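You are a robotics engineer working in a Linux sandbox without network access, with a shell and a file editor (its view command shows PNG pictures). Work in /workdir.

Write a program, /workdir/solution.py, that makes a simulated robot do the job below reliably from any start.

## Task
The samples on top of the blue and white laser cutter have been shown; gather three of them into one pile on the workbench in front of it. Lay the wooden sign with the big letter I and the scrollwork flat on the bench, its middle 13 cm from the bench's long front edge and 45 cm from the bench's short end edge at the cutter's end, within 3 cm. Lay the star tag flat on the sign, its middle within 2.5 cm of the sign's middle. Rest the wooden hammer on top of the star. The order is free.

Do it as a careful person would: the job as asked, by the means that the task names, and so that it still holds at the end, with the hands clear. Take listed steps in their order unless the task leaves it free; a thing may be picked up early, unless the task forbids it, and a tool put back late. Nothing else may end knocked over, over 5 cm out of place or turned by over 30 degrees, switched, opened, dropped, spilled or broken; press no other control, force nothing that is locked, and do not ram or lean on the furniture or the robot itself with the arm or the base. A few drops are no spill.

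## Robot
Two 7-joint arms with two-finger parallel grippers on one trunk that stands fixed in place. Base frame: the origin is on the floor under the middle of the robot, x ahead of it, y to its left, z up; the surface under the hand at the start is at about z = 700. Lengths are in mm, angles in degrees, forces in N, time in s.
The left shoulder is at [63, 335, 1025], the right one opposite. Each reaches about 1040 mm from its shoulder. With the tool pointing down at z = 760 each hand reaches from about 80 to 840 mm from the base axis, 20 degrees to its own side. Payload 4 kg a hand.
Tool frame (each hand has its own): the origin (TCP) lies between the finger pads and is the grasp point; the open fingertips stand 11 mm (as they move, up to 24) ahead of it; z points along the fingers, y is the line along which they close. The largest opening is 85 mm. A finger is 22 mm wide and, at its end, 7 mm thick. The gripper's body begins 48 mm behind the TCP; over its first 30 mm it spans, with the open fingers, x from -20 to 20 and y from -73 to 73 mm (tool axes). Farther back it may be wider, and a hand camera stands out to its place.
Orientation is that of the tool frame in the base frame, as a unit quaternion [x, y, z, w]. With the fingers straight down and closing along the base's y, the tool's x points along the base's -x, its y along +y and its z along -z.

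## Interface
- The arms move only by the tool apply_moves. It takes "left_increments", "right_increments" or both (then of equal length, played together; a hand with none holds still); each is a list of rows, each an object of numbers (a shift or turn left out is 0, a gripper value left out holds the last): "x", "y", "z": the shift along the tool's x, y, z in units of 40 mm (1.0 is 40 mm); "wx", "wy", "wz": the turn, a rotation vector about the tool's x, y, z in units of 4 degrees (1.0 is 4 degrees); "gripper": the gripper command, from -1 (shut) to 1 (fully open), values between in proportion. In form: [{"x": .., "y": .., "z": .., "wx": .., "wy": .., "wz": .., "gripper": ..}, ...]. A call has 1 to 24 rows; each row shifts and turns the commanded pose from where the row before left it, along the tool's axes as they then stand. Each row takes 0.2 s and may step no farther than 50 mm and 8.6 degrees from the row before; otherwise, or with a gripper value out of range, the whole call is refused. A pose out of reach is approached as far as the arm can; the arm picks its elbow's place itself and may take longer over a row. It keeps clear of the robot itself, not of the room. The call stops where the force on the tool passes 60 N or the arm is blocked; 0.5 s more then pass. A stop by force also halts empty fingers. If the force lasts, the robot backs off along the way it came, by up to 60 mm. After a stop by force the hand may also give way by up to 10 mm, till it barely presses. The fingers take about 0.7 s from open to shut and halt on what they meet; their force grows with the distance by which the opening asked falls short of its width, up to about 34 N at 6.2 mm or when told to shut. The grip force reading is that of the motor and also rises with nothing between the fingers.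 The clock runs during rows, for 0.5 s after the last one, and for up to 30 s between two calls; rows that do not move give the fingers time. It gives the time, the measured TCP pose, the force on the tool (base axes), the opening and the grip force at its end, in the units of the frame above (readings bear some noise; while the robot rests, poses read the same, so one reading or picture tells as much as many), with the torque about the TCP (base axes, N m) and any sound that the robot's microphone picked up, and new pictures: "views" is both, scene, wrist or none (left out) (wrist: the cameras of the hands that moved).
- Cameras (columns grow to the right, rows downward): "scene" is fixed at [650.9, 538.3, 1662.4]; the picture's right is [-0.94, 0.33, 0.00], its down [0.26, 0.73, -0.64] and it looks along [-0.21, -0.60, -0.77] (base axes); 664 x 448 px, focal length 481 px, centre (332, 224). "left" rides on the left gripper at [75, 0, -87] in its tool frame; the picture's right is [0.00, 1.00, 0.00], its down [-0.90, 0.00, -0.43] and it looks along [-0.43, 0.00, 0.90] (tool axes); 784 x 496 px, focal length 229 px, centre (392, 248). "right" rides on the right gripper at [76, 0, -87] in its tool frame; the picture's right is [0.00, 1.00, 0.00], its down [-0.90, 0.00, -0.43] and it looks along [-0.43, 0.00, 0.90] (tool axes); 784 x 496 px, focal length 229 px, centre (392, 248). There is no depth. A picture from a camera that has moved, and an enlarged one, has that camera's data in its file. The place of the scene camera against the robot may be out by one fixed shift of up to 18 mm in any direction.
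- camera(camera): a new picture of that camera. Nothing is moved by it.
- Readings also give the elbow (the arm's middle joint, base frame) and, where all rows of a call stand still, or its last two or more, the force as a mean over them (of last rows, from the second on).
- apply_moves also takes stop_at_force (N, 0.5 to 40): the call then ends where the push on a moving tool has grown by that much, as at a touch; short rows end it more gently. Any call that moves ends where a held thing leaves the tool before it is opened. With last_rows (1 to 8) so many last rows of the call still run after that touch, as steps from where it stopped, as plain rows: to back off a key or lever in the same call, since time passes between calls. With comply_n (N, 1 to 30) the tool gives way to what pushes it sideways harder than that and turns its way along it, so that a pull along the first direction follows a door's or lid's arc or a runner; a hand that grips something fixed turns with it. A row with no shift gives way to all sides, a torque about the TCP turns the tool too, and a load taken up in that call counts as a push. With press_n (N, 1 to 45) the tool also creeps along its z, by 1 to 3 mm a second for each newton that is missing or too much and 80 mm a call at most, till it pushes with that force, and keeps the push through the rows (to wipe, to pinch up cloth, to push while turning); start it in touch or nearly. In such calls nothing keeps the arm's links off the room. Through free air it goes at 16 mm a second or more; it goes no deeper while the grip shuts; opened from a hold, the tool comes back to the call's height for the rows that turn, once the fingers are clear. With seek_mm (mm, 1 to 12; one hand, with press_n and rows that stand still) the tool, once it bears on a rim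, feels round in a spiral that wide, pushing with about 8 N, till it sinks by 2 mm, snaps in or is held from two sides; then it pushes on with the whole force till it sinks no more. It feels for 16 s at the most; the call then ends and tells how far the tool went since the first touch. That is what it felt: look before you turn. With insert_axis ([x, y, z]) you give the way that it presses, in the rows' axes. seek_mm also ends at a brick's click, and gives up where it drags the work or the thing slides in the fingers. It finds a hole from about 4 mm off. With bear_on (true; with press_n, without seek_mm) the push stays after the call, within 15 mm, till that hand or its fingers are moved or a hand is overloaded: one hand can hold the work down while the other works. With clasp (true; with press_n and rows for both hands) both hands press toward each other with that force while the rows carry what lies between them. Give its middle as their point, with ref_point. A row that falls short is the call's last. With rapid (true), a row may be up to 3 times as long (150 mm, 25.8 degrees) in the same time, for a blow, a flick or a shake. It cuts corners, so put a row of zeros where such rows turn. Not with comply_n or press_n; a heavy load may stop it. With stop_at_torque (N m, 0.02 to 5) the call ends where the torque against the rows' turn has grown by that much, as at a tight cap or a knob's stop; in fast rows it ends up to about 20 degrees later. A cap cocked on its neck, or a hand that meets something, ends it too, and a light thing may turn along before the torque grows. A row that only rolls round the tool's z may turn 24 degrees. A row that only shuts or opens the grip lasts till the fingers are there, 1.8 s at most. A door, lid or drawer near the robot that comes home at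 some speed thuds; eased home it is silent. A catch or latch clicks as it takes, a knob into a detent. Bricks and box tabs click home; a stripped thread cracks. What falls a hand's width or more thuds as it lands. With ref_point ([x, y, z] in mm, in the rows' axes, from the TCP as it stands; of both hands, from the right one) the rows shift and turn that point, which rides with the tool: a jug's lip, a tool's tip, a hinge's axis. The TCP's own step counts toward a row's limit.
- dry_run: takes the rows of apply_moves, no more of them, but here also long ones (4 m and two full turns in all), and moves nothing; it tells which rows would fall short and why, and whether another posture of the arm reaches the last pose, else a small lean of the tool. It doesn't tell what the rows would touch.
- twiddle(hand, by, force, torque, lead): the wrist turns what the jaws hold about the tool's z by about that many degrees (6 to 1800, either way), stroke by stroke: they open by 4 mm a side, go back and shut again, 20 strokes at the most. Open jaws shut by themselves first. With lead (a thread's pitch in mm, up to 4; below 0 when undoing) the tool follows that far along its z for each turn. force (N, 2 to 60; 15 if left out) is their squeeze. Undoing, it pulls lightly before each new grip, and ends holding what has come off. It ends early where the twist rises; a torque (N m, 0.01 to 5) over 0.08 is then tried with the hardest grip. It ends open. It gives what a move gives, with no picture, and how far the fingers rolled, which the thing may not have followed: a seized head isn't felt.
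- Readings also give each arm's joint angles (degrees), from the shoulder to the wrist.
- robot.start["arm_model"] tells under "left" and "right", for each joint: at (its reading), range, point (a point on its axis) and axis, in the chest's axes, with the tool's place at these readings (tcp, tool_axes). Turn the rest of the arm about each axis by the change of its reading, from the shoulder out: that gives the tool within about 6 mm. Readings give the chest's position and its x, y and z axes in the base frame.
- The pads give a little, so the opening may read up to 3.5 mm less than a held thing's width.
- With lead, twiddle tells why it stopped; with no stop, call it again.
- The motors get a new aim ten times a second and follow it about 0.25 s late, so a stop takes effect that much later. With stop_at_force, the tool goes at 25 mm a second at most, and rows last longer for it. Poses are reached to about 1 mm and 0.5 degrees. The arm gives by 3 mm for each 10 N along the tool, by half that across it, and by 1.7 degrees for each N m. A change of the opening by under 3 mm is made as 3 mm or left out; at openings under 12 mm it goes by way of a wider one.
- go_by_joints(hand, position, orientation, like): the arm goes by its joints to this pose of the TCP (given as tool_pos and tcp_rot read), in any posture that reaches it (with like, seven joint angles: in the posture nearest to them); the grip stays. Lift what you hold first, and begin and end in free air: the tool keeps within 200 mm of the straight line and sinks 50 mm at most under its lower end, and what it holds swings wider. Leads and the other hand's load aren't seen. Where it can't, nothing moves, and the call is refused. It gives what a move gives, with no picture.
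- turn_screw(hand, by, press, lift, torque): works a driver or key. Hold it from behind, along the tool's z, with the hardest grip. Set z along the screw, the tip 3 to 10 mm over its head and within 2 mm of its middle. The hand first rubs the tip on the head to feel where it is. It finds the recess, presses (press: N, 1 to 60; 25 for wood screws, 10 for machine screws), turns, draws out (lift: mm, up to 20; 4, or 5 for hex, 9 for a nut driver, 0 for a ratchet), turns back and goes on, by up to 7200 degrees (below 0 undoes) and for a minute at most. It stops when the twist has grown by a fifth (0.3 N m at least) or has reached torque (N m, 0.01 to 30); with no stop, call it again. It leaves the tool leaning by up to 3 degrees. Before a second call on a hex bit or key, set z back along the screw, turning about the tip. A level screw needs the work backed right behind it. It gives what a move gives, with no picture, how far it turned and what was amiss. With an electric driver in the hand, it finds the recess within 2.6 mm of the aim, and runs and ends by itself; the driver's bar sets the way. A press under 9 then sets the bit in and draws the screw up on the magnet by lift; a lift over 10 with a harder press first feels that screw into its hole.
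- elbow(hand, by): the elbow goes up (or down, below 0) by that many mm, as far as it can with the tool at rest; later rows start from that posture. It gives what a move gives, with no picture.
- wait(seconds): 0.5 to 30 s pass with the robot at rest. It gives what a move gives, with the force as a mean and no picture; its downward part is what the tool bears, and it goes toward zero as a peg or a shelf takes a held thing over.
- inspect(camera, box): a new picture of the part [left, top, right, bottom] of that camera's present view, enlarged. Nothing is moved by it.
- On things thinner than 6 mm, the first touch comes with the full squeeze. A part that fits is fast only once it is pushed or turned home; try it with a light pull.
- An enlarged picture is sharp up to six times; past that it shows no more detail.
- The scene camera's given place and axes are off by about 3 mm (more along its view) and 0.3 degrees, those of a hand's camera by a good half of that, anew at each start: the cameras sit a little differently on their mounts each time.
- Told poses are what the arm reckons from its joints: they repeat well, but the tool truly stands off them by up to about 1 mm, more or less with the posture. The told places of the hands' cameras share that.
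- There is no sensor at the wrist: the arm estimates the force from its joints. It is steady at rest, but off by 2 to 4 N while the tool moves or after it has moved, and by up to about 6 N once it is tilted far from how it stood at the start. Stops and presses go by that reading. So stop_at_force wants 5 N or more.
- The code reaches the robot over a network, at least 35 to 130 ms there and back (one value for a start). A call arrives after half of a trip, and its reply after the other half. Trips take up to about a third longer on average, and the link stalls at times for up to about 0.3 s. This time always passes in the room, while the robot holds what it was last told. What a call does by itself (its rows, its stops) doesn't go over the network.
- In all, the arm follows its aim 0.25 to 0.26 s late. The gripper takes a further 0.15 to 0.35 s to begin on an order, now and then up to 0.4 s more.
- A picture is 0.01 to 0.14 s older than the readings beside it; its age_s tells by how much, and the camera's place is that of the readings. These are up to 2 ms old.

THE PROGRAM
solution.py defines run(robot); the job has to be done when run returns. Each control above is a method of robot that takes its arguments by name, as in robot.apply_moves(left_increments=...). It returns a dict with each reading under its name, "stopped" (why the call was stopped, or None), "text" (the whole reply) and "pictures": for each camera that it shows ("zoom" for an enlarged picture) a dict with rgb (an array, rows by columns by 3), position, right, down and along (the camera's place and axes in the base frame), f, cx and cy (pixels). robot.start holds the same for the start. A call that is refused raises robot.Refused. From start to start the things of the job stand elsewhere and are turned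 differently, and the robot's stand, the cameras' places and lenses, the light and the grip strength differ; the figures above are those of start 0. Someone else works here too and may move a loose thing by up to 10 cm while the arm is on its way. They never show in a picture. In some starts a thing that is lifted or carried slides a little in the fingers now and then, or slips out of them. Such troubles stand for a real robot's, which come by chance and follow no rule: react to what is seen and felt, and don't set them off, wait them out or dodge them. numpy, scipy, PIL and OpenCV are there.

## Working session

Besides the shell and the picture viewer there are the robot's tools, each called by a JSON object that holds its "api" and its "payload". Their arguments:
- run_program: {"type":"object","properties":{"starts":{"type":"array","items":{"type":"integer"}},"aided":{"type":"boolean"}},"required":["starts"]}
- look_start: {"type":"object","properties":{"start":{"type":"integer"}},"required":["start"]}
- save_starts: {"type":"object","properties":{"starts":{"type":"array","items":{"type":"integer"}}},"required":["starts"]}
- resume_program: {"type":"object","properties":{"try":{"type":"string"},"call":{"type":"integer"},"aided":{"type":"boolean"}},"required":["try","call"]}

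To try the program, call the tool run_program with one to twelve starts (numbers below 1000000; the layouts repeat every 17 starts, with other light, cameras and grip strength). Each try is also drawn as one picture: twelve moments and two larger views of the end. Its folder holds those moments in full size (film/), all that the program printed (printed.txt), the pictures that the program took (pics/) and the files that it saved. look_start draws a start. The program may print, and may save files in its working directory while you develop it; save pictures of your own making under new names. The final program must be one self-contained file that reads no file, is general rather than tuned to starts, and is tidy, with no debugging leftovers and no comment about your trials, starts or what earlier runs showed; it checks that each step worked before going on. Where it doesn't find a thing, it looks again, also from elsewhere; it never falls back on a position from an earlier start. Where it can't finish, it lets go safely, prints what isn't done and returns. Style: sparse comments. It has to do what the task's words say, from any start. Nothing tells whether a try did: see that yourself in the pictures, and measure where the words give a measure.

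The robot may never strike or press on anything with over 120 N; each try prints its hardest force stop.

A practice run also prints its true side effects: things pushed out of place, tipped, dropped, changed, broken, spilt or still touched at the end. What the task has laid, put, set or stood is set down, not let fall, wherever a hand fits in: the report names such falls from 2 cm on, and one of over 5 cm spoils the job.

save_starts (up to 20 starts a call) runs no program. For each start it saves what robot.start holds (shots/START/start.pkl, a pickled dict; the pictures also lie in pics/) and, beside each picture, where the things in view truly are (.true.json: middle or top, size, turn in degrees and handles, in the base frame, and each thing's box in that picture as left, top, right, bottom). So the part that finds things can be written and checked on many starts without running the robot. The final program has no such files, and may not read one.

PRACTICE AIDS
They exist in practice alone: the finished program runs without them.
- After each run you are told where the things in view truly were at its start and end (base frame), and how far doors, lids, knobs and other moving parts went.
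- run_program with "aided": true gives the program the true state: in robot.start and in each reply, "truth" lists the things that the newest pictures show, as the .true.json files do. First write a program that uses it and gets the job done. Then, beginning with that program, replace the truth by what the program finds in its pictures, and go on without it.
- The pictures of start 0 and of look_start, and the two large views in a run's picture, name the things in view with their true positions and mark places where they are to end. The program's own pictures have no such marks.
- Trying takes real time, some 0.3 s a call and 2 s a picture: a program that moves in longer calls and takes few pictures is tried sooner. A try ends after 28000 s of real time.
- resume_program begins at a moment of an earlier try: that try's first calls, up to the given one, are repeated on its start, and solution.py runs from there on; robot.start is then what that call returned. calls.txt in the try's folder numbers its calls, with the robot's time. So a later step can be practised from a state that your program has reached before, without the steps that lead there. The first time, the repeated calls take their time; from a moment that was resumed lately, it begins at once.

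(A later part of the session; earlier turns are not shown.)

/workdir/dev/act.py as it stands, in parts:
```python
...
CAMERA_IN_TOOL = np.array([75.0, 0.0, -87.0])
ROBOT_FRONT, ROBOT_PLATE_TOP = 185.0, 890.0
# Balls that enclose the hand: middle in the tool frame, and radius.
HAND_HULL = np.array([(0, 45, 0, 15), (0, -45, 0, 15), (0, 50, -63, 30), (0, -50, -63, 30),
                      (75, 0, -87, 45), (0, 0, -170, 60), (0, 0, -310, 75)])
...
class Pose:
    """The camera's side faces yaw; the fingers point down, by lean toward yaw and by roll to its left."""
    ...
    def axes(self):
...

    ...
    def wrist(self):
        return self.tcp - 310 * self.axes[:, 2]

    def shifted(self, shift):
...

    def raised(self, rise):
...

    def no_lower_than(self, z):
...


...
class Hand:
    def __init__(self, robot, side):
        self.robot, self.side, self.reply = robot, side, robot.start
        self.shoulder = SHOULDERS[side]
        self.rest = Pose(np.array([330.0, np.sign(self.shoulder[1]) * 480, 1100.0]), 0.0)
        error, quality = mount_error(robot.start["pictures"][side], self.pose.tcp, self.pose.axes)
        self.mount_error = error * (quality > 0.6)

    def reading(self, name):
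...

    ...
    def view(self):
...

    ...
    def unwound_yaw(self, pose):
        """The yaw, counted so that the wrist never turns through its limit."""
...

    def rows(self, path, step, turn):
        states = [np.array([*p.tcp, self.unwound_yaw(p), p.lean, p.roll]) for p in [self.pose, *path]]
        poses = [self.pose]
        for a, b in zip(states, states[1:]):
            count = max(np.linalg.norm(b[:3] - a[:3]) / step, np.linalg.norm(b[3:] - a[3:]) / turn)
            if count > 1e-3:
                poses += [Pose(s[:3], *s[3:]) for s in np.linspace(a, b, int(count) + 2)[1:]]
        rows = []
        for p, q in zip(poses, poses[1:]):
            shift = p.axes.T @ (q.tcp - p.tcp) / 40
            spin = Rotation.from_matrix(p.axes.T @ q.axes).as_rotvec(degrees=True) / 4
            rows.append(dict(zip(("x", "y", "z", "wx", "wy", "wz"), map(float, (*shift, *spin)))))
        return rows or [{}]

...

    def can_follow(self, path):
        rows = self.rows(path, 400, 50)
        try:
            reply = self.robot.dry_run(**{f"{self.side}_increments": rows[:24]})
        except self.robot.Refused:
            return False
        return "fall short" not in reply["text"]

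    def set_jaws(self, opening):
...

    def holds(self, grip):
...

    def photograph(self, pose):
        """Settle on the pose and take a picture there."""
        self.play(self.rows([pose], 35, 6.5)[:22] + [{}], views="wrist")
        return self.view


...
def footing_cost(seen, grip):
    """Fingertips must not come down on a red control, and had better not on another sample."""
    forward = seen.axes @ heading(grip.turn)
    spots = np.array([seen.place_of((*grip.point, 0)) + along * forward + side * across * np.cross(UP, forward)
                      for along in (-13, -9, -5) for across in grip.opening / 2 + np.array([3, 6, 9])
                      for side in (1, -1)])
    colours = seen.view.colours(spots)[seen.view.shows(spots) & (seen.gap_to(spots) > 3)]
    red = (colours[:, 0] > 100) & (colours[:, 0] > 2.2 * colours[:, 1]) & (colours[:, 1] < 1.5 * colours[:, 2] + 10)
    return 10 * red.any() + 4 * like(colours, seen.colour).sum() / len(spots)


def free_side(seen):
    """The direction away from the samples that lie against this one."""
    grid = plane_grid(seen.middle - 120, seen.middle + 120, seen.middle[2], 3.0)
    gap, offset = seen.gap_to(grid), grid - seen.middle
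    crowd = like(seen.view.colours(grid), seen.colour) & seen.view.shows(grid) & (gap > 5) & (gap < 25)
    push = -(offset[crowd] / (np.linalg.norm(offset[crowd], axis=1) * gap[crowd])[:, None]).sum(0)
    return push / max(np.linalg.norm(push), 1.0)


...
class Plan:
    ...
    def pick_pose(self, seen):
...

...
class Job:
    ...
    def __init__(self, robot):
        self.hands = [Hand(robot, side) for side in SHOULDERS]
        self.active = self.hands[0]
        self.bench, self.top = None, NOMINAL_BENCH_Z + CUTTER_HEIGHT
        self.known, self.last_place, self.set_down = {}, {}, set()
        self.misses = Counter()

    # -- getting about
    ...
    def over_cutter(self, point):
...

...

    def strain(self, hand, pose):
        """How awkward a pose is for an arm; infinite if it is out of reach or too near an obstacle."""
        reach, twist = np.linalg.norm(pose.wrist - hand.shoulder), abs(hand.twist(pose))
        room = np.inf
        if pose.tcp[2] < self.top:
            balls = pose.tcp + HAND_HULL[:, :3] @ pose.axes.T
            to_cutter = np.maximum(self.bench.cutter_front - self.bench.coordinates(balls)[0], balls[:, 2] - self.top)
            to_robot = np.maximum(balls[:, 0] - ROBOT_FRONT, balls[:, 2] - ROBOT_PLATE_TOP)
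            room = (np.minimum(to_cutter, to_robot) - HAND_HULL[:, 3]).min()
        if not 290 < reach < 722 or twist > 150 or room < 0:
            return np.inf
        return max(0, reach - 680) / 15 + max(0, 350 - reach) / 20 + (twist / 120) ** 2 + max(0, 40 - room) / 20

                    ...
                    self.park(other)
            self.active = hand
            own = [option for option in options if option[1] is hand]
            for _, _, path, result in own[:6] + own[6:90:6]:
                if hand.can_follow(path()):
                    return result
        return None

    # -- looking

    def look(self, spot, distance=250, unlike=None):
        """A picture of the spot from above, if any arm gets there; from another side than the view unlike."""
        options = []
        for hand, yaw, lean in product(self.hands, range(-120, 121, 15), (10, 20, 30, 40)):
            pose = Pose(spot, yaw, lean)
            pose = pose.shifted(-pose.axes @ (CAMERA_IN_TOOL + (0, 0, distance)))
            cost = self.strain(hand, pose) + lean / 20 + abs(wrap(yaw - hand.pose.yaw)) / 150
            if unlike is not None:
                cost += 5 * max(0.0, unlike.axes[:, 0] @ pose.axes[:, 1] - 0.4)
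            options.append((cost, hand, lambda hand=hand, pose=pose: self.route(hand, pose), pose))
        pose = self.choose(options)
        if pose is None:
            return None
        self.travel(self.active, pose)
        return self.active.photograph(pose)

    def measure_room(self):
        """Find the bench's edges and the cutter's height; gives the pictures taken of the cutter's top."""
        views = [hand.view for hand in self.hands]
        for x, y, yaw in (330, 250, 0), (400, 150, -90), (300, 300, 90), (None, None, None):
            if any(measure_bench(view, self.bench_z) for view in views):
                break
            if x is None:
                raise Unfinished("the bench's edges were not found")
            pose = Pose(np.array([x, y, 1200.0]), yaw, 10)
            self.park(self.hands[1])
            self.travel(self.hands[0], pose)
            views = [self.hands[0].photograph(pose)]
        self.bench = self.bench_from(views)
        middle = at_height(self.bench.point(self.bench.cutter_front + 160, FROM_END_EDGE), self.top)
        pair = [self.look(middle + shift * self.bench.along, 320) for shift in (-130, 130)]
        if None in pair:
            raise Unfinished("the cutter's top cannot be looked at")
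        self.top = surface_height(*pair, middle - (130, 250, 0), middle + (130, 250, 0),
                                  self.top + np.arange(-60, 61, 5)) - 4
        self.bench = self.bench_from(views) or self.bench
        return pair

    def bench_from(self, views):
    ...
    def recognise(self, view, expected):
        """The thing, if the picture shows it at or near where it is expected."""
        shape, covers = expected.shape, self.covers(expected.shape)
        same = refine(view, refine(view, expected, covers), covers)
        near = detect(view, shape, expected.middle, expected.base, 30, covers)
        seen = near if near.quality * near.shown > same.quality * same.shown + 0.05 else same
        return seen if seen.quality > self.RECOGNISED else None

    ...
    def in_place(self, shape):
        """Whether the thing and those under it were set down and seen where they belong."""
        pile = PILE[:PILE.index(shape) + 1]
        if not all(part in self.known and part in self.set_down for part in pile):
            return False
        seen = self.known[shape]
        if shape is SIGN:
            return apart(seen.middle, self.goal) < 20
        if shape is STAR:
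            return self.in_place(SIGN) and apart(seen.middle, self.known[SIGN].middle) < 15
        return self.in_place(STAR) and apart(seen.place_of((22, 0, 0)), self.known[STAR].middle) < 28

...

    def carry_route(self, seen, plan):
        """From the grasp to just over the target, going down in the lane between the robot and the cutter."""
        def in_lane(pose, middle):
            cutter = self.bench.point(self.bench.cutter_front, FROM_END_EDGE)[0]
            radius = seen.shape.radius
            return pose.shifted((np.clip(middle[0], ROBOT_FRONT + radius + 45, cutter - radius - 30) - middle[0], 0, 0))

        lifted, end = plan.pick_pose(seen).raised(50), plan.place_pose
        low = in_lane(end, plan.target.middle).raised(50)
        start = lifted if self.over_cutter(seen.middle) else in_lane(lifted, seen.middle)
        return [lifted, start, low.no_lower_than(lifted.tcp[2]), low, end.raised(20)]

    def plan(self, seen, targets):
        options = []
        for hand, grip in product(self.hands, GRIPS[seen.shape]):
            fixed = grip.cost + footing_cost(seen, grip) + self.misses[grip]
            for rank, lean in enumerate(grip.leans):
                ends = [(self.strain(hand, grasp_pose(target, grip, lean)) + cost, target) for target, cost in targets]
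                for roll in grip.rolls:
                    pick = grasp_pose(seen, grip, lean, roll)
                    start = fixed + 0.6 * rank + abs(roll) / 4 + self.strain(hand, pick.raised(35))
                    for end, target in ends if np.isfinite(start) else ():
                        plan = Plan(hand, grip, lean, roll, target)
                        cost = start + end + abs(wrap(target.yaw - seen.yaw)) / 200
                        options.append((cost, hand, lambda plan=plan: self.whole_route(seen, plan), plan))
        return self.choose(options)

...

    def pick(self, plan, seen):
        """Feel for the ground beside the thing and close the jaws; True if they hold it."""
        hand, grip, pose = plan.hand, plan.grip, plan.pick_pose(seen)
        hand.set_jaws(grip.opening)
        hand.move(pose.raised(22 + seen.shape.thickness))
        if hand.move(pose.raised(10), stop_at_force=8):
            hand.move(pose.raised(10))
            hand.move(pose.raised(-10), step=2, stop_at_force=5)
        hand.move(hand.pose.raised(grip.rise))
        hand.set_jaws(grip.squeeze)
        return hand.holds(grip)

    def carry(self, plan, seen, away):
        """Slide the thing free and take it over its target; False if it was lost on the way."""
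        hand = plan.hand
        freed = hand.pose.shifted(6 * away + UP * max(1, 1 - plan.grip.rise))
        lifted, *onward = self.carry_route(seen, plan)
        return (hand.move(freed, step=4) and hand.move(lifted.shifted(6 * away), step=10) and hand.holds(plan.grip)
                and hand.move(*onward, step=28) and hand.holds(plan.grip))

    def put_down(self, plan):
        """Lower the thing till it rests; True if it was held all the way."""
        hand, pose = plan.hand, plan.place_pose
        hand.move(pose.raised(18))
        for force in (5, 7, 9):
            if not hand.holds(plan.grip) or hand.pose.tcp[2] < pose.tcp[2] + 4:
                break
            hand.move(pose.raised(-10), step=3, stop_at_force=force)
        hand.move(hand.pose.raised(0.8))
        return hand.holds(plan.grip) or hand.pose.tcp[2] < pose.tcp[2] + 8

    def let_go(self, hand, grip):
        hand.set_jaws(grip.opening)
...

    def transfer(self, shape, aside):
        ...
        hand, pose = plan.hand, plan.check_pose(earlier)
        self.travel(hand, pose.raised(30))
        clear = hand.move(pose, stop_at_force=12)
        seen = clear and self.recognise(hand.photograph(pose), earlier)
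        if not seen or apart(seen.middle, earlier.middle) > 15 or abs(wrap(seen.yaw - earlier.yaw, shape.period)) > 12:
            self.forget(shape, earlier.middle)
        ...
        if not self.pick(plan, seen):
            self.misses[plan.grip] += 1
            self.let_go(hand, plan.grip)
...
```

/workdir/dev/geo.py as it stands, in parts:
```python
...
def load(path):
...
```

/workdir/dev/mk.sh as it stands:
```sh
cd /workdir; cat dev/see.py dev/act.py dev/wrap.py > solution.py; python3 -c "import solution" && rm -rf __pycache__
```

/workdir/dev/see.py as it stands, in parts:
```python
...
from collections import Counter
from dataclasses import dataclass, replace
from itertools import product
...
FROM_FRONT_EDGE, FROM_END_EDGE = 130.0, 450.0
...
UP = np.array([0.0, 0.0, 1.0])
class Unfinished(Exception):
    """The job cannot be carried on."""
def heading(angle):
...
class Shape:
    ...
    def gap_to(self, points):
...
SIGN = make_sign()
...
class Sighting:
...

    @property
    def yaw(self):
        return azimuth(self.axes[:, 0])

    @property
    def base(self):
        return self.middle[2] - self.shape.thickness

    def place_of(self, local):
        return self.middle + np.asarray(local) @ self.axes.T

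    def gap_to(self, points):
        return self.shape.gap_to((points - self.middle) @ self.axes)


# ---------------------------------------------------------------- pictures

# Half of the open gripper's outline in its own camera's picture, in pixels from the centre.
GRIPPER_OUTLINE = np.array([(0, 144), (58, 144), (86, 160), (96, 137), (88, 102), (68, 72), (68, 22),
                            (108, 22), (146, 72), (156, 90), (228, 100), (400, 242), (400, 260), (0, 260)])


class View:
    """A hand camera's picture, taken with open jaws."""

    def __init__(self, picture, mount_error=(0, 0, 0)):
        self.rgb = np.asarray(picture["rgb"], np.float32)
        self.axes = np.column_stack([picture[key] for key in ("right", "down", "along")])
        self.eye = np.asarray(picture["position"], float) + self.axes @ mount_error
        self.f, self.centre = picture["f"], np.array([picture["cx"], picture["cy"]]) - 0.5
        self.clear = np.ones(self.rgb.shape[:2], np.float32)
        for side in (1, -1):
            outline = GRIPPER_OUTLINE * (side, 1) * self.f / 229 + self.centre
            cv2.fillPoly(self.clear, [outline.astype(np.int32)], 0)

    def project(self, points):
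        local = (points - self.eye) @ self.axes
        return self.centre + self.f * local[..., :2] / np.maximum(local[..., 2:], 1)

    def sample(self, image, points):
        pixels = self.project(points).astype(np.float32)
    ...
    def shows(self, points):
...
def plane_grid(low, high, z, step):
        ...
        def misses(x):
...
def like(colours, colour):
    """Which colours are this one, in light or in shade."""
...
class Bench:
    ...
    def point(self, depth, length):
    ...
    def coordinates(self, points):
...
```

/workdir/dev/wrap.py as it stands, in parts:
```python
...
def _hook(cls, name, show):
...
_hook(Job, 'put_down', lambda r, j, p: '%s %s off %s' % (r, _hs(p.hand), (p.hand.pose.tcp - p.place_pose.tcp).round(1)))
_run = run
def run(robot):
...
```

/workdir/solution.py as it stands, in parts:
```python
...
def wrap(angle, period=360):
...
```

View /workdir/view/a.png

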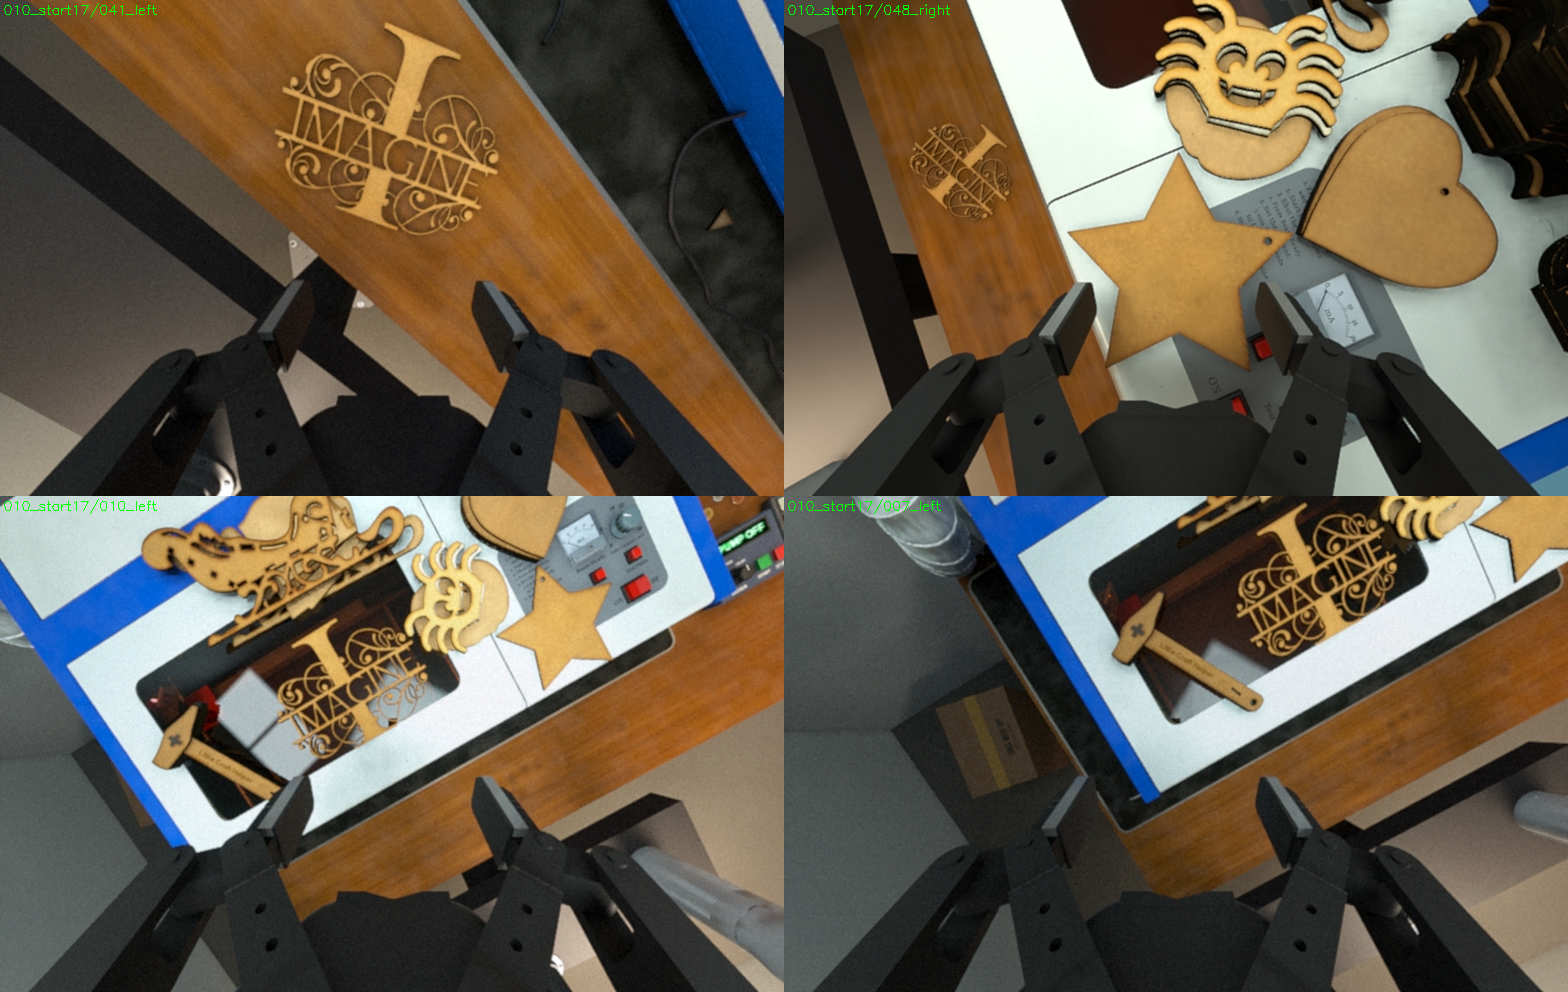

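```bash
cd /workdir && cp dev/act.py dev/act_v1.py && python3 - <<'EOF'
import re
s=open('dev/act.py').read()
def rep(a,b,cnt=1):
    global s
    assert s.count(a)>=1,a
    s=s.replace(a,b,cnt)
def between(a,b,new):
    global s
    i=s.index(a); j=s.index(b,i)
    s=s[:i]+new+s[j:]

rep('''ROBOT_FRONT, ROBOT_PLATE_TOP = 185.0, 890.0
''','''UPPER_ARM, FOREARM, WRIST_TO_TCP = 421.0, 314.0, 310.0
ELBOW_UP = [-25, 25, 0, 70, 0, 85, 25]
ROBOT_FRONT, ROBOT_PLATE_TOP = 185.0, 890.0
''')
rep('''        return self.tcp - 310 * self.axes[:, 2]
''','''        return self.tcp - WRIST_TO_TCP * self.axes[:, 2]

    @property
    def hull(self):
        return self.tcp + HAND_HULL[:, :3] @ self.axes.T
''')
rep('''np.array([330.0, np.sign(self.shoulder[1]) * 480, 1100.0])''','''np.array([515.0, np.sign(self.shoulder[1]) * 545, 1080.0])''')
between('''    def rows(self, path, step, turn):''','''    def can_follow''','''    @property
    def contorted(self):
        joints = self.reading("joint angles")
        return abs(joints[0]) > 110 or abs(joints[2]) > 60

    def is_at(self, pose, within=6):
        turn = Rotation.from_matrix(self.pose.axes.T @ pose.axes).magnitude()
        return np.linalg.norm(self.pose.tcp - pose.tcp) < within and np.degrees(turn) < 3

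    def waypoints(self, path, step=35, turn=6.5):
        states = [np.array([*p.tcp, self.unwound_yaw(p), p.lean, p.roll]) for p in [self.pose, *path]]
        poses = []
        for a, b in zip(states, states[1:]):
            count = max(np.linalg.norm(b[:3] - a[:3]) / step, np.linalg.norm(b[3:] - a[3:]) / turn)
            if count > 1e-3:
                poses += [Pose(s[:3], *s[3:]) for s in np.linspace(a, b, int(count) + 2)[1:]]
        return poses or [path[-1]]

    def rows(self, poses):
        rows = []
        for p, q in zip([self.pose, *poses], poses):
            shift = p.axes.T @ (q.tcp - p.tcp) / 40
            spin = Rotation.from_matrix(p.axes.T @ q.axes).as_rotvec(degrees=True) / 4
            rows.append(dict(zip(("x", "y", "z", "wx", "wy", "wz"), map(float, (*shift, *spin)))))
        return rows

    def play(self, rows, **options):
        self.reply = self.robot.apply_moves(**{f"{self.side}_increments": rows}, **options)
        return not self.reply["stopped"]

    def move(self, *path, step=35, turn=6.5, **options):
        """Go through the poses; False if the hand was stopped or keeps falling short."""
        poses = self.waypoints(path, step, turn)
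        for first in range(0, len(poses), 24):
            part = poses[first:first + 24]
            end = part[-1]
            for _ in range(5):
                if not self.play(self.rows(part), **options):
                    return False
                if self.is_at(end):
                    break
                part = self.waypoints([end], step, turn)[:24]
            else:
                return False
        return True

    def swing_to_rest(self):
        """Go to the resting place by the joints, which leaves the elbow up."""
        orientation = Rotation.from_matrix(self.rest.axes).as_quat()
        with suppress(self.robot.Refused):
            self.reply = self.robot.go_by_joints(hand=self.side, position=self.rest.tcp.tolist(),
                                                 orientation=orientation.tolist(), like=ELBOW_UP)

''')
rep('''        rows = self.rows(path, 400, 50)
''','''        rows = self.rows(self.waypoints(path, 400, 50))
''')
rep('''self.play(self.rows([pose], 35, 6.5)[:22] + [{}], views="wrist")''','''self.play(self.rows(self.waypoints([pose]))[:1] + [{}], views="wrist")''')

between('''    forward = seen.axes @ heading(grip.turn)
    spots''','''def free_side''','''    forward = seen.axes @ heading(grip.turn)
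    tips = [seen.place_of((*grip.point, 0)) - 9 * forward + side * (grip.opening / 2 + 5) * np.cross(UP, forward)
            for side in (1, -1)]
    grid = np.vstack([plane_grid(tip - 35, tip + 35, tip[2], 2.5) for tip in tips])
    distance = np.min([np.linalg.norm(grid - tip, axis=2) for tip in tips], axis=0)
    colours, beside = seen.view.colours(grid), seen.view.shows(grid) & (seen.gap_to(grid) > 3)
    red, green, blue = np.moveaxis(colours, 2, 0)
    control = beside & (red > 100) & (red > 2.2 * green) & (green < 1.5 * blue + 10)
    nearness = 1 - distance[control].min(initial=35) / 35
    return 20 * nearness ** 2 + 4 * (beside & like(colours, seen.colour))[distance < 6].mean()


''')

between('''    def strain(self, hand, pose):''','''    # -- looking''','''    def in_lane(self, pose):
        """Whether the hand is down between the robot and the cutter."""
        return pose.tcp[2] < self.top + 40 and not self.over_cutter(pose.tcp)

    def room(self, pose):
        """The gap between a hand in the lane and the cutter or the robot's stand."""
        balls = pose.hull
        to_cutter = np.maximum(self.bench.cutter_front - self.bench.coordinates(balls)[0], balls[:, 2] - self.top)
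        to_robot = np.maximum(balls[:, 0] - ROBOT_FRONT, balls[:, 2] - ROBOT_PLATE_TOP)
        return (np.minimum(to_cutter, to_robot) - HAND_HULL[:, 3]).min()

    def strain(self, hand, pose):
        """How awkward a pose is for an arm; infinite if it is out of reach or too near an obstacle."""
        arm = pose.wrist - hand.shoulder
        reach, twist = np.linalg.norm(arm), abs(hand.twist(pose))
        room = self.room(pose) if self.in_lane(pose) else np.inf
        if not 290 < reach < 722 or twist > 150 or room < 0:
            return np.inf
        # With the upper arm near upright, the arm tends to swing round into a contorted posture.
        upright = max(0, FOREARM + 80 - np.linalg.norm(arm - UPPER_ARM * UP))
        return (max(0, reach - 680) / 15 + max(0, 370 - reach) / 20 + upright / 20 + (twist / 120) ** 2
                + max(0, 40 - room) / 20)

    def lane_mouth(self, pose, load=None):
        """The pose over the lane, as far out from the robot as the hand and its load can pass the cutter."""
        depth = (self.bench.coordinates(pose.hull)[0] + HAND_HULL[:, 3]).max()
        if load:
            depth = max(depth, self.bench.coordinates(load.middle)[0] + load.shape.radius)
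        return pose.shifted((self.bench.cutter_front - 30 - depth) * self.bench.inward)

    def route(self, hand, pose):
        """The way of an empty hand."""
        ends = hand.pose, pose
        if all(map(self.in_lane, ends)):
            level = max(self.bench_z + 90, *(end.tcp[2] for end in ends))
            direct = [*(end.no_lower_than(level) for end in ends), pose]
            if min(map(self.room, hand.waypoints(direct))) > 5:
                return direct
        above = [self.lane_mouth(replace(end, lean=0.0, roll=0.0)) if self.in_lane(end) else end for end in ends]
        return [*(end.no_lower_than(self.top + 70) for end in above), pose]

    def travel(self, hand, pose):
        arrived = hand.move(*self.route(hand, pose))
        if hand.reply["stopped"]:
            self.stops += 1
            if self.stops > 2:
                raise Unfinished(f"the {hand.side} arm keeps being stopped: {hand.reply['stopped']}")
        return arrived

    def park(self, hand):
        if not hand.is_at(hand.rest, 30):
            self.travel(hand, hand.rest)
        if not hand.is_at(hand.rest, 30) and hand.pose.tcp[2] < self.top + 60:
            raise Unfinished(f"the {hand.side} arm cannot be withdrawn")
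        if hand.contorted or not hand.is_at(hand.rest, 30):
            hand.swing_to_rest()

    def choose(self, options):
        """The cheapest of (cost, hand, path, result) that the arm can follow, with the other arm parked."""
        options = [option for option in options if np.isfinite(option[0])]
        options.sort(key=lambda option: option[0] + 1.5 * (option[1] is not self.active))
        for hand in dict.fromkeys(option[1] for option in options):
            for other in self.hands:
                if other is not hand or other.contorted:
                    self.park(other)
            self.active = hand
            own = [option for option in options if option[1] is hand]
            for _, _, path, result in own[:6] + own[6:90:6]:
                if hand.can_follow(path()):
                    return result
        return None

''')
rep('''        self.misses = Counter()
''','''        self.misses, self.stops = Counter(), 0
''')
rep('''        if pose is None:
            return None
        self.travel(self.active, pose)
        return self.active.photograph(pose)
''','''        return self.active.photograph(pose) if pose and self.travel(self.active, pose) else None
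''')
between('''        views = [hand.view for hand in self.hands]
        for x''','''        self.bench = self.bench_from(views)
''','''        views = [hand.view for hand in self.hands]
        for hand in reversed(self.hands):
            hand.swing_to_rest()
        for x, y, yaw in (400, 300, 0), (420, 150, -90), (400, 350, 90), (450, 450, -45):
            if not self.bench_from(views):
                pose = Pose(np.array([x, y, 1200.0]), yaw, 10)
                self.park(self.hands[1])
                self.travel(self.hands[0], pose)
                views = [self.hands[0].photograph(pose)]
''')
rep('''        self.bench = self.bench_from(views)
''','''        self.bench = self.bench_from(views)
        if self.bench is None:
            raise Unfinished("the bench's edges were not found")
''')
rep('''        return seen if seen.quality > self.RECOGNISED else None''','''        return seen if seen.quality > self.RECOGNISED and seen.shown > 0.45 else None''')
rep('''self.known[SIGN].middle) < 15''','''self.known[SIGN].middle) < 13''')

between('''    def carry_route(self, seen, plan):''','''    def plan(self''','''    def carry_route(self, seen, plan):
        """From the grasp to just over the target, with the thing clear of the robot and the cutter."""
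        def mid_lane(pose, middle):
            cutter = self.bench.point(self.bench.cutter_front, FROM_END_EDGE)[0]
            x = np.clip(middle[0], ROBOT_FRONT + seen.shape.radius + 45, cutter - seen.shape.radius - 30)
            return pose.shifted((x - middle[0], 0, 0))

        lifted, end = plan.pick_pose(seen).raised(50), plan.place_pose
        if self.over_cutter(seen.middle):
            via = self.lane_mouth(end, plan.target).no_lower_than(lifted.tcp[2])
        else:
            via = mid_lane(lifted, seen.middle)
        return [lifted, via, mid_lane(end, plan.target.middle).raised(50), end.raised(18)]

''')
rep('''self.misses[grip]
''','''self.misses[hand, grip]
''')
between('''    def pick(self, plan, seen):''','''    def let_go''','''    def pick(self, plan, seen):
        """Feel for the ground beside the thing and close the jaws; True if they hold it."""
        hand, grip, pose = plan.hand, plan.grip, plan.pick_pose(seen)
        hand.set_jaws(grip.opening)
        if not hand.move(pose.raised(22 + seen.shape.thickness)):
            return False
        if hand.move(pose.raised(12), stop_at_force=8):
            hand.move(pose.raised(12))
        if not hand.touch_down(pose):
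            return False
        hand.move(hand.pose.raised(grip.rise))
        hand.set_jaws(grip.squeeze)
        return hand.holds(grip)

    def carry(self, plan, seen, away):
        """Slide the thing free and take it over its target; False if it did not get there."""
        hand = plan.hand
        freed = hand.pose.shifted(6 * away + UP * max(1, 1 - plan.grip.rise))
        lifted, *onward = self.carry_route(seen, plan)
        return (hand.move(freed, step=4) and hand.move(lifted.shifted(6 * away), step=10) and hand.holds(plan.grip)
                and hand.move(*onward, step=28) and hand.holds(plan.grip))

    def put_down(self, plan):
        """Lower the thing; True if it has come to rest on its target."""
        hand, pose = plan.hand, plan.place_pose
        hand.move(pose.raised(18))
        if not hand.touch_down(pose):
            return False
        hand.move(hand.pose.raised(0.8))
        return True

''')
rep('''    def swing_to_rest(self):''','''    def touch_down(self, pose):
        """Feel downward for a support; True if the hand ends at about this pose."""
        for force in (5, 7, 9):
            touched = not self.move(pose.raised(-10), step=2, stop_at_force=force)
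            if not touched or self.pose.tcp[2] < pose.tcp[2] + 6:
                break
        return self.is_at(pose, 13)

    def swing_to_rest(self):''')
between('''        self.travel(hand, pose.raised(30))
''','''        if not seen or apart''','''        if not self.travel(hand, pose.raised(30)):
            self.misses[hand, plan.grip] += 1
            self.park(hand)
            return
        seen = hand.move(pose, stop_at_force=12) and self.recognise(hand.photograph(pose), earlier)
''')
rep('''            self.misses[plan.grip] += 1''','''            self.misses[hand, plan.grip] += 1''')
open('dev/act.py','w').write(s)
s=open('dev/see.py').read()
rep('from dataclasses','from contextlib import suppress\nfrom dataclasses')
open('dev/see.py','w').write(s)
EOF
sed -n '/def transfer/,$p' dev/act.py
```

```text
    def transfer(self, shape, aside):
        """One attempt at moving a thing; what came of it is left in known and set_down."""
        earlier = self.known[shape]
        plan = self.plan(earlier, self.targets(shape, aside))
        if plan is None:
            raise Unfinished(f"no arm can take the {shape.name} where it lies")
        hand, pose = plan.hand, plan.check_pose(earlier)
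        if not self.travel(hand, pose.raised(30)):
            self.misses[hand, plan.grip] += 1
            self.park(hand)
            return
        seen = hand.move(pose, stop_at_force=12) and self.recognise(hand.photograph(pose), earlier)
        if not seen or apart(seen.middle, earlier.middle) > 15 or abs(wrap(seen.yaw - earlier.yaw, shape.period)) > 12:
            self.forget(shape, earlier.middle)
            return
        turn = seen.yaw - earlier.yaw
        seen = replace(seen, axes=about_z(wrap(turn, shape.period) - turn) @ seen.axes)
        self.set_down.discard(shape)
        if not self.pick(plan, seen):
            self.misses[hand, plan.grip] += 1
            self.let_go(hand, plan.grip)
            self.forget(shape, seen.middle)
            return
        placed = self.carry(plan, seen, free_side(earlier)) and self.put_down(plan)
        if placed:
            self.known[shape] = plan.target
            self.set_down.add(shape)
        else:
            self.forget(shape, hand.pose.tcp)
            if hand.holds(plan.grip):
                self.lower_and_release(hand)
        self.let_go(hand, plan.grip)
        if placed:
            self.review(plan.target.middle)

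    def lower_and_release(self, hand):
        """Set whatever the hand holds down where it is."""
        pose = hand.pose
        if hand.reading("gripper_width") < OPEN - 2 and hand.reading("grasp_force") > 3:
            hand.move(replace(pose, tcp=at_height(pose.tcp, self.bench_z)), step=5, stop_at_force=6)
        hand.set_jaws(min(OPEN, float(hand.reading("gripper_width")) + 15))

    def work(self):
        views = self.measure_room()
        for shape in reversed(PILE):
            found = [seen for seen in (self.search(view, shape) for view in views) if seen]
            if found:
                self.known[shape] = max(found, key=lambda seen: seen.quality * seen.shown)
        for _ in range(self.MAX_STEPS):
            shape = next((shape for shape in PILE if not self.in_place(shape)), None)
            if shape is None:
                return
            if shape not in self.known:
                self.find(shape)
            blocker = self.blocker(shape)
            self.transfer(blocker or shape, aside=blocker is not None)
        raise Unfinished("too many attempts")

    def withdraw(self):
        for hand in self.hands:
            if hand.reading("gripper_width") < OPEN - 2:
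                self.lower_and_release(hand)
            self.park(hand)


def run(robot):
    job = Job(robot)
    for stage in (job.work, job.withdraw):
        try:
            stage()
        except (Unfinished, robot.Refused) as reason:
            print(f"Stopped: {reason}")
    missing = [shape.name for shape in PILE if not job.in_place(shape)]
    print(f"Not done: {', '.join(missing)} not in place." if missing else "The pile is complete.")
```

```bash
cd /workdir && sed -i 's/self.play(self.rows(self.waypoints(\[pose\]))\[:1\] + \[{}\]/self.play(self.rows(self.waypoints([pose])[:1]) + [{}]/' dev/act.py && python3 - <<'EOF'
s=open('/workdir/dev/wrap.py').read()
s=s.replace("_run = run","_hook(Hand, 'swing_to_rest', lambda r, h: '%s q %s' % (h.side, h.reading('joint angles').round()))\nnp.set_printoptions(suppress=True)\n_run = run")
open('/workdir/dev/wrap.py','w').write(s)
EOF
sh dev/mk.sh; grep -n "def photograph" -A4 solution.py
```

```text
569:    def photograph(self, pose):
570-        """Settle on the pose and take a picture there."""
571-        self.play(self.rows(self.waypoints([pose])[:1]) + [{}], views="wrist")
572-        return self.view
573-
```

{"api": "run_program", "payload": {"starts": [19,21,23,24], "aided": true}}

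```text
start 19: the program ran to its end; ended at 121 s after 59 calls; force stops 1, the hardest at 90 N; side effects: star tag was let fall 3 cm into its place; picture: runs/012_start19/film.png
truly, at the start (base frame, mm): monogram sign middle [669.0, -1.0, 951.0], turned -90.0 degrees; bench front top [310.0, -670.0, 700.0], turned -90.0 degrees; star tag middle [601.0, -274.0, 951.0], turned -90.0 degrees; wooden hammer middle [640.0, 188.0, 959.0], turned 11.0 degrees; laser power switch middle [590.0, -373.0, 952.0], turned to 11.0 degrees (shut -11.0, open 11.0); beam ready key middle [626.0, -339.0, 954.0], slid to -0.0 (shut 0.0, open 3.0); pumpkin tag middle [690.0, -175.0, 951.0], turned -90.0 degrees; laser lid middle [672.0, 53.0, 945.0], turned to -0.0 degrees (shut 0.0, open 100.0); spider cutout middle [698.0, -159.0, 957.0], turned -36.0 degrees; spider cutout middle [697.0, -163.0, 954.0], turned -38.0 degrees; test pulse key middle [627.0, -387.0, 954.0], slid to -0.0 (shut 0.0, open 3.0)
truly, at the end (base frame, mm): monogram sign middle [311.0, 44.0, 701.0], turned -53.0 degrees; bench front top [310.0, -670.0, 700.0], turned -90.0 degrees; star tag middle [559.0, -226.0, 951.0], turned -93.0 degrees; wooden hammer middle [640.0, 188.0, 959.0], turned 11.0 degrees; pumpkin tag middle [690.0, -175.0, 951.0], turned -90.0 degrees; spider cutout middle [698.0, -159.0, 957.0], turned -36.0 degrees; spider cutout middle [697.0, -163.0, 954.0], turned -38.0 degrees; laser power switch middle [590.0, -373.0, 952.0], turned to 11.0 degrees (shut -11.0, open 11.0); test pulse key middle [627.0, -387.0, 954.0], slid to -0.0 (shut 0.0, open 3.0); laser lid middle [672.0, 53.0, 945.0], turned to -0.0 degrees (shut 0.0, open 100.0); tube current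 knob middle [664.0, -389.0, 959.0], turned to 81.0 degrees (shut 0.0, open 270.0); beam ready key middle [626.0, -339.0, 954.0], slid to -0.0 (shut 0.0, open 3.0); heart tag middle [739.0, -286.0, 957.0], turned -87.0 degrees; heart tag middle [737.0, -292.0, 960.0], turned -90.0 degrees; heart tag middle [739.0, -286.0, 954.0], turned -87.0 degrees; heart tag middle [740.0, -286.0, 951.0], turned -87.0 degrees
truly, parts that move: laser power switch turns from -11 (shut) to 11 (open) degrees: 11 at the start, 11 to 11 on the way, 11 at the end; beam ready key slides from 0 (shut) to 3 (open) mm: -0 at the start, -0 to -0 on the way, -0 at the end; laser lid turns from 0 (shut) to 100 (open) degrees: -0 at the start, -0 to -0 on the way, -0 at the end; test pulse key slides from 0 (shut) to 3 (open) mm: -0 at the start, -0 to -0 on the way, -0 at the end; tube current knob turns from 0 (shut) to 270 (open) degrees: 81 at the start, 81 to 81 on the way, 81 at the end
Traceback (most recent call last):
  File "solution.py", line 1114, in run
    try: _run(_Proxy(robot))
         ~~~~^^^^^^^^^^^^^^^
  File "solution.py", line 1053, in run
    stage()
    ~~~~~^^
  File "solution.py", line 1039, in work
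    self.transfer(blocker or shape, aside=blocker is not None)
    ~~~~~~~~~~~~~^^^^^^^^^^^^^^^^^^^^^^^^^^^^^^^^^^^^^^^^^^^^^
  File "solution.py", line 987, in transfer
    plan = self.plan(earlier, self.targets(shape, aside))
  File "solution.py", line 1100, in g
    r = f(*a, **k); _p(name, show(r, *a, **k)); return r
  File "solution.py", line 932, in plan
    fixed = grip.cost + footing_cost(seen, grip) + self.misses[hand, grip]
                        ~~~~~~~~~~~~^^^^^^^^^^^^
  File "solution.py", line 617, in footing_cost
    grid = np.vstack([plane_grid(tip - 35, tip + 35, tip[2], 2.5) for tip in tips])
ValueError: all the input array dimensions except for the concatenation axis must match exactly, but along dimension 1, the array at index 0 has size 29 and the array at index 1 has size 28
CRASH e "solution.py", line 617, in footing_cost
    grid = np.vstack([plane_grid(tip - 35, tip + 35, tip[2], 2.5) for tip in tips])
    return _nx.concatenate(arrs, 0, dtype=dtype, casting=casting)
           ~~~~~~~~~~~~~~~^^^^^^^^^^^^^^^^^^^^^^^^^^^^^^^^^^^^^^^
ValueError: all the input array dimensions except for the concatenation axis must match exactly, but along dimension 1, the array at index 0 has size 29 and the array at index 1 has size 28

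start 21: the program ran to its end; ended at 7 s after 1 calls; force stops 0; side effects: none; picture: runs/012_start21/film.png
truly, at the start (base frame, mm): monogram sign middle [719.0, 49.0, 951.0], turned -90.0 degrees; bench front top [360.0, -620.0, 700.0], turned -90.0 degrees; star tag middle [651.0, -224.0, 951.0], turned -90.0 degrees; wooden hammer middle [657.0, 253.0, 959.0], turned 39.0 degrees; laser power switch middle [640.0, -323.0, 952.0], turned to 11.0 degrees (shut -11.0, open 11.0); beam ready key middle [677.0, -289.0, 954.0], slid to -0.0 (shut 0.0, open 3.0)
truly, at the end (base frame, mm): monogram sign middle [719.0, 49.0, 951.0], turned -90.0 degrees; bench front top [360.0, -620.0, 700.0], turned -90.0 degrees; star tag middle [651.0, -224.0, 951.0], turned -90.0 degrees; wooden hammer middle [657.0, 253.0, 959.0], turned 39.0 degrees; laser power switch middle [640.0, -323.0, 952.0], turned to 11.0 degrees (shut -11.0, open 11.0); test pulse key middle [677.0, -337.0, 954.0], slid to -0.0 (shut 0.0, open 3.0); tube current knob middle [715.0, -339.0, 959.0], turned to 81.0 degrees (shut 0.0, open 270.0); beam ready key middle [677.0, -289.0, 954.0], slid to -0.0 (shut 0.0, open 3.0); design dial middle [550.0, -760.0, 749.0], turned to 50.0 degrees (shut 0.0, open 100.0); console lead middle [517.0, -385.0, 703.0]; plywood pumpkin face middle [905.0, -355.0, 1041.0], turned -99.0 degrees; heart tag middle [787.0, -242.0, 960.0], turned -90.0 degrees; pumpkin face cutout middle [906.0, -353.0, 1030.0], turned -98.0 degrees; pumpkin face cutout middle [906.0, -353.0, 1027.0], turned -97.0 degrees; pumpkin face cutout middle [906.0, -349.0, 1038.0], turned -98.0 degrees; pumpkin face cutout middle [906.0, -353.0, 1024.0], turned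 -98.0 degrees
truly, parts that move: laser power switch turns from -11 (shut) to 11 (open) degrees: 11 at the start, 11 to 11 on the way, 11 at the end; beam ready key slides from 0 (shut) to 3 (open) mm: -0 at the start, -0 to -0 on the way, -0 at the end; test pulse key slides from 0 (shut) to 3 (open) mm: -0 at the start, -0 to -0 on the way, -0 at the end; tube current knob turns from 0 (shut) to 270 (open) degrees: 81 at the start, 81 to 81 on the way, 81 at the end; design dial turns from 0 (shut) to 100 (open) degrees: 50 at the start, 50 to 50 on the way, 50 at the end
Traceback (most recent call last):
  File "solution.py", line 1114, in run
    try: _run(_Proxy(robot))
         ~~~~^^^^^^^^^^^^^^^
  File "solution.py", line 1053, in run
    stage()
    ~~~~~^^
  File "solution.py", line 1027, in work
    views = self.measure_room()
  File "solution.py", line 1100, in g
    r = f(*a, **k); _p(name, show(r, *a, **k)); return r
  File "solution.py", line 774, in measure_room
    hand.swing_to_rest()
    ~~~~~~~~~~~~~~~~~~^^
  File "solution.py", line 1100, in g
    r = f(*a, **k); _p(name, show(r, *a, **k)); return r
  File "solution.py", line 552, in swing_to_rest
    self.reply = self.robot.go_by_joints(hand=self.side, position=self.rest.tcp.tolist(),
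                 ~~~~~~~~~~~~~~~~~~~~~~~^^^^^^^^^^^^^^^^^^^^^^^^^^^^^^^^^^^^^^^^^^^^^^^^^
  File "solution.py", line 1086, in g
    s._note(name, k, rep); return rep
    ~~~~~~~^^^^^^^^^^^^^^
  File "solution.py", line 1071, in _note
    if key in t['name'] and 'centre' in t: _S['truth'][key] = (t['centre'], t['yaw'], t['tilt'], _S['n'])
                                                                            ~^^^^^^^
KeyError: 'yaw'
CRASH ~~~~~~~~~~~~~~~~~~~^^^^^^^^^^^^^^^^^^^^^^^^^^^^^^^^^^^^^^^^^^^^^^^^^
                                         orientation=orientation.tolist(), like=ELBOW_UP)
                                         ^^^^^^^^^^^^^^^^^^^^^^^^^^^^^^^^^^^^^^^^^^^^^^^^
  File "solution.py", line 1086, in g
    s._note(name, k, rep); return rep
    ~~~~~~~^^^^^^^^^^^^^^
  File "solution.py", line 1071, in _note
    if key in t['name'] and 'centre' in t: _S['truth'][key] = (t['centre'], t['yaw'], t['tilt'], _S['n'])
                                                                            ~^^^^^^^
KeyError: 'yaw'

start 23: the program ran to its end; ended at 7 s after 1 calls; force stops 0; side effects: none; picture: runs/012_start23/film.png
truly, at the start (base frame, mm): monogram sign middle [719.0, 99.0, 951.0], turned -90.0 degrees; bench front top [360.0, -570.0, 700.0], turned -90.0 degrees; star tag middle [651.0, -174.0, 951.0], turned -90.0 degrees; wooden hammer middle [706.0, 308.0, 959.0], turned -46.0 degrees; laser lid middle [722.0, 153.0, 945.0], turned to -0.0 degrees (shut 0.0, open 100.0); laser power switch middle [640.0, -273.0, 952.0], turned to 11.0 degrees (shut -11.0, open 11.0); beam ready key middle [677.0, -239.0, 954.0], slid to -0.0 (shut 0.0, open 3.0); test pulse key middle [677.0, -287.0, 954.0], slid to -0.0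 (shut 0.0, open 3.0); spare lead middle [536.0, 200.0, 703.0]; board scrap middle [533.0, 184.0, 701.0], turned -90.0 degrees
truly, at the end (base frame, mm): monogram sign middle [719.0, 99.0, 951.0], turned -90.0 degrees; bench front top [360.0, -570.0, 700.0], turned -90.0 degrees; star tag middle [651.0, -174.0, 951.0], turned -90.0 degrees; wooden hammer middle [706.0, 308.0, 959.0], turned -46.0 degrees; laser power switch middle [640.0, -273.0, 952.0], turned to 11.0 degrees (shut -11.0, open 11.0); test pulse key middle [677.0, -287.0, 954.0], slid to -0.0 (shut 0.0, open 3.0); tube current knob middle [715.0, -289.0, 959.0], turned to 81.0 degrees (shut 0.0, open 270.0); beam ready key middle [677.0, -239.0, 954.0], slid to -0.0 (shut 0.0, open 3.0); design dial middle [550.0, -710.0, 749.0], turned to 50.0 degrees (shut 0.0, open 100.0); laser lid middle [722.0, 153.0, 945.0], turned to -0.0 degrees (shut 0.0, open 100.0); start key middle [548.0, -767.0, 740.0], slid to -0.0 (shut 0.0, open 3.0); stop key middle [548.0, -805.0, 740.0], slid to -0.0 (shut 0.0, open 3.0); console lead middle [517.0, -335.0, 703.0]; spare lead middle [536.0, 200.0, 703.0]; coin middle [700.0, -695.0, 701.0], turned -90.0 degrees; board scrap middle [533.0, 184.0, 701.0], turned -90.0 degrees
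truly, parts that move: laser lid turns from 0 (shut) to 100 (open) degrees: -0 at the start, -0 to -0 on the way, -0 at the end; laser power switch turns from -11 (shut) to 11 (open) degrees: 11 at the start, 11 to 11 on the way, 11 at the end; beam ready key slides from 0 (shut) to 3 (open) mm: -0 at the start, -0 to -0 on the way, -0 at the end; test pulse key slides from 0 (shut) to 3 (open) mm: -0 at the start, -0 to -0 on the way, -0 at the end; tube current knob turns from 0 (shut) to 270 (open) degrees: 81 at the start, 81 to 81 on the way, 81 at the end; design dial turns from 0 (shut) to 100 (open) degrees: 50 at the start, 50 to 50 on the way, 50 at the end; start key slides from 0 (shut) to 3 (open) mm: -0 at the start, -0 to -0 on the way, -0 at the end; stop key slides from 0 (shut) to 3 (open) mm: -0 at the start, -0 to -0 on the way, -0 at the end
Traceback (most recent call last):
  File "solution.py", line 1114, in run
    try: _run(_Proxy(robot))
         ~~~~^^^^^^^^^^^^^^^
  File "solution.py", line 1053, in run
    stage()
    ~~~~~^^
  File "solution.py", line 1027, in work
    views = self.measure_room()
  File "solution.py", line 1100, in g
    r = f(*a, **k); _p(name, show(r, *a, **k)); return r
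  File "solution.py", line 774, in measure_room
    hand.swing_to_rest()
    ~~~~~~~~~~~~~~~~~~^^
  File "solution.py", line 1100, in g
    r = f(*a, **k); _p(name, show(r, *a, **k)); return r
  File "solution.py", line 552, in swing_to_rest
    self.reply = self.robot.go_by_joints(hand=self.side, position=self.rest.tcp.tolist(),
                 ~~~~~~~~~~~~~~~~~~~~~~~^^^^^^^^^^^^^^^^^^^^^^^^^^^^^^^^^^^^^^^^^^^^^^^^^
  File "solution.py", line 1086, in g
    s._note(name, k, rep); return rep
    ~~~~~~~^^^^^^^^^^^^^^
  File "solution.py", line 1071, in _note
    if key in t['name'] and 'centre' in t: _S['truth'][key] = (t['centre'], t['yaw'], t['tilt'], _S['n'])
                                                                            ~^^^^^^^
KeyError: 'yaw'
CRASH ~~~~~~~~~~~~~~~~~~~^^^^^^^^^^^^^^^^^^^^^^^^^^^^^^^^^^^^^^^^^^^^^^^^^
                                         orientation=orientation.tolist(), like=ELBOW_UP)
                                         ^^^^^^^^^^^^^^^^^^^^^^^^^^^^^^^^^^^^^^^^^^^^^^^^
  File "solution.py", line 1086, in g
    s._note(name, k, rep); return rep
    ~~~~~~~^^^^^^^^^^^^^^
  File "solution.py", line 1071, in _note
    if key in t['name'] and 'centre' in t: _S['truth'][key] = (t['centre'], t['yaw'], t['tilt'], _S['n'])
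                                                                            ~^^^^^^^
KeyError: 'yaw'

start 24: the program ran to its end; ended at 7 s after 1 calls; force stops 0; side effects: none; picture: runs/012_start24/film.png
truly, at the start (base frame, mm): monogram sign middle [719.0, 49.0, 951.0], turned -90.0 degrees; bench front top [360.0, -620.0, 700.0], turned -90.0 degrees; star tag middle [651.0, -223.0, 951.0], turned -90.0 degrees; wooden hammer middle [676.0, 260.0, 959.0], turned 91.0 degrees; laser power switch middle [640.0, -323.0, 952.0], turned to 11.0 degrees (shut -11.0, open 11.0); beam ready key middle [677.0, -289.0, 954.0], slid to -0.0 (shut 0.0, open 3.0); pumpkin tag middle [740.0, -125.0, 951.0], turned -90.0 degrees; test pulse key middle [677.0, -337.0, 954.0], slid to -0.0 (shut 0.0, open 3.0); spider cutout middle [748.0, -109.0, 957.0], turned -35.0 degrees; spider cutout middle [747.0, -112.0, 954.0], turned -38.0 degrees
truly, at the end (base frame, mm): monogram sign middle [719.0, 49.0, 951.0], turned -90.0 degrees; bench front top [360.0, -620.0, 700.0], turned -90.0 degrees; star tag middle [651.0, -223.0, 951.0], turned -90.0 degrees; wooden hammer middle [676.0, 260.0, 959.0], turned 91.0 degrees; laser power switch middle [640.0, -323.0, 952.0], turned to 11.0 degrees (shut -11.0, open 11.0); test pulse key middle [677.0, -337.0, 954.0], slid to -0.0 (shut 0.0, open 3.0); tube current knob middle [715.0, -339.0, 959.0], turned to 81.0 degrees (shut 0.0, open 270.0); beam ready key middle [677.0, -289.0, 954.0], slid to -0.0 (shut 0.0, open 3.0); design dial middle [550.0, -760.0, 749.0], turned to 50.0 degrees (shut 0.0, open 100.0); console lead middle [517.0, -385.0, 703.0]; plywood pumpkin face middle [905.0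, -355.0, 1041.0], turned -99.0 degrees; heart tag middle [787.0, -242.0, 960.0], turned -90.0 degrees; pumpkin face cutout middle [906.0, -353.0, 1033.0], turned -98.0 degrees; pumpkin face cutout middle [906.0, -352.0, 1030.0], turned -98.0 degrees; pumpkin face cutout middle [906.0, -349.0, 1038.0], turned -98.0 degrees; pumpkin face cutout middle [906.0, -348.0, 1036.0], turned -98.0 degrees
truly, parts that move: laser power switch turns from -11 (shut) to 11 (open) degrees: 11 at the start, 11 to 11 on the way, 11 at the end; beam ready key slides from 0 (shut) to 3 (open) mm: -0 at the start, -0 to -0 on the way, -0 at the end; test pulse key slides from 0 (shut) to 3 (open) mm: -0 at the start, -0 to -0 on the way, -0 at the end; tube current knob turns from 0 (shut) to 270 (open) degrees: 81 at the start, 81 to 81 on the way, 81 at the end; design dial turns from 0 (shut) to 100 (open) degrees: 50 at the start, 50 to 50 on the way, 50 at the end
Traceback (most recent call last):
  File "solution.py", line 1114, in run
    try: _run(_Proxy(robot))
         ~~~~^^^^^^^^^^^^^^^
  File "solution.py", line 1053, in run
    stage()
    ~~~~~^^
  File "solution.py", line 1027, in work
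    views = self.measure_room()
  File "solution.py", line 1100, in g
    r = f(*a, **k); _p(name, show(r, *a, **k)); return r
  File "solution.py", line 774, in measure_room
    hand.swing_to_rest()
    ~~~~~~~~~~~~~~~~~~^^
  File "solution.py", line 1100, in g
    r = f(*a, **k); _p(name, show(r, *a, **k)); return r
  File "solution.py", line 552, in swing_to_rest
    self.reply = self.robot.go_by_joints(hand=self.side, position=self.rest.tcp.tolist(),
                 ~~~~~~~~~~~~~~~~~~~~~~~^^^^^^^^^^^^^^^^^^^^^^^^^^^^^^^^^^^^^^^^^^^^^^^^^
  File "solution.py", line 1086, in g
    s._note(name, k, rep); return rep
    ~~~~~~~^^^^^^^^^^^^^^
  File "solution.py", line 1071, in _note
    if key in t['name'] and 'centre' in t: _S['truth'][key] = (t['centre'], t['yaw'], t['tilt'], _S['n'])
                                                                            ~^^^^^^^
KeyError: 'yaw'
CRASH ~~~~~~~~~~~~~~~~~~~^^^^^^^^^^^^^^^^^^^^^^^^^^^^^^^^^^^^^^^^^^^^^^^^^
                                         orientation=orientation.tolist(), like=ELBOW_UP)
                                         ^^^^^^^^^^^^^^^^^^^^^^^^^^^^^^^^^^^^^^^^^^^^^^^^
  File "solution.py", line 1086, in g
    s._note(name, k, rep); return rep
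    ~~~~~~~^^^^^^^^^^^^^^
  File "solution.py", line 1071, in _note
    if key in t['name'] and 'centre' in t: _S['truth'][key] = (t['centre'], t['yaw'], t['tilt'], _S['n'])
                                                                            ~^^^^^^^
KeyError: 'yaw'
```

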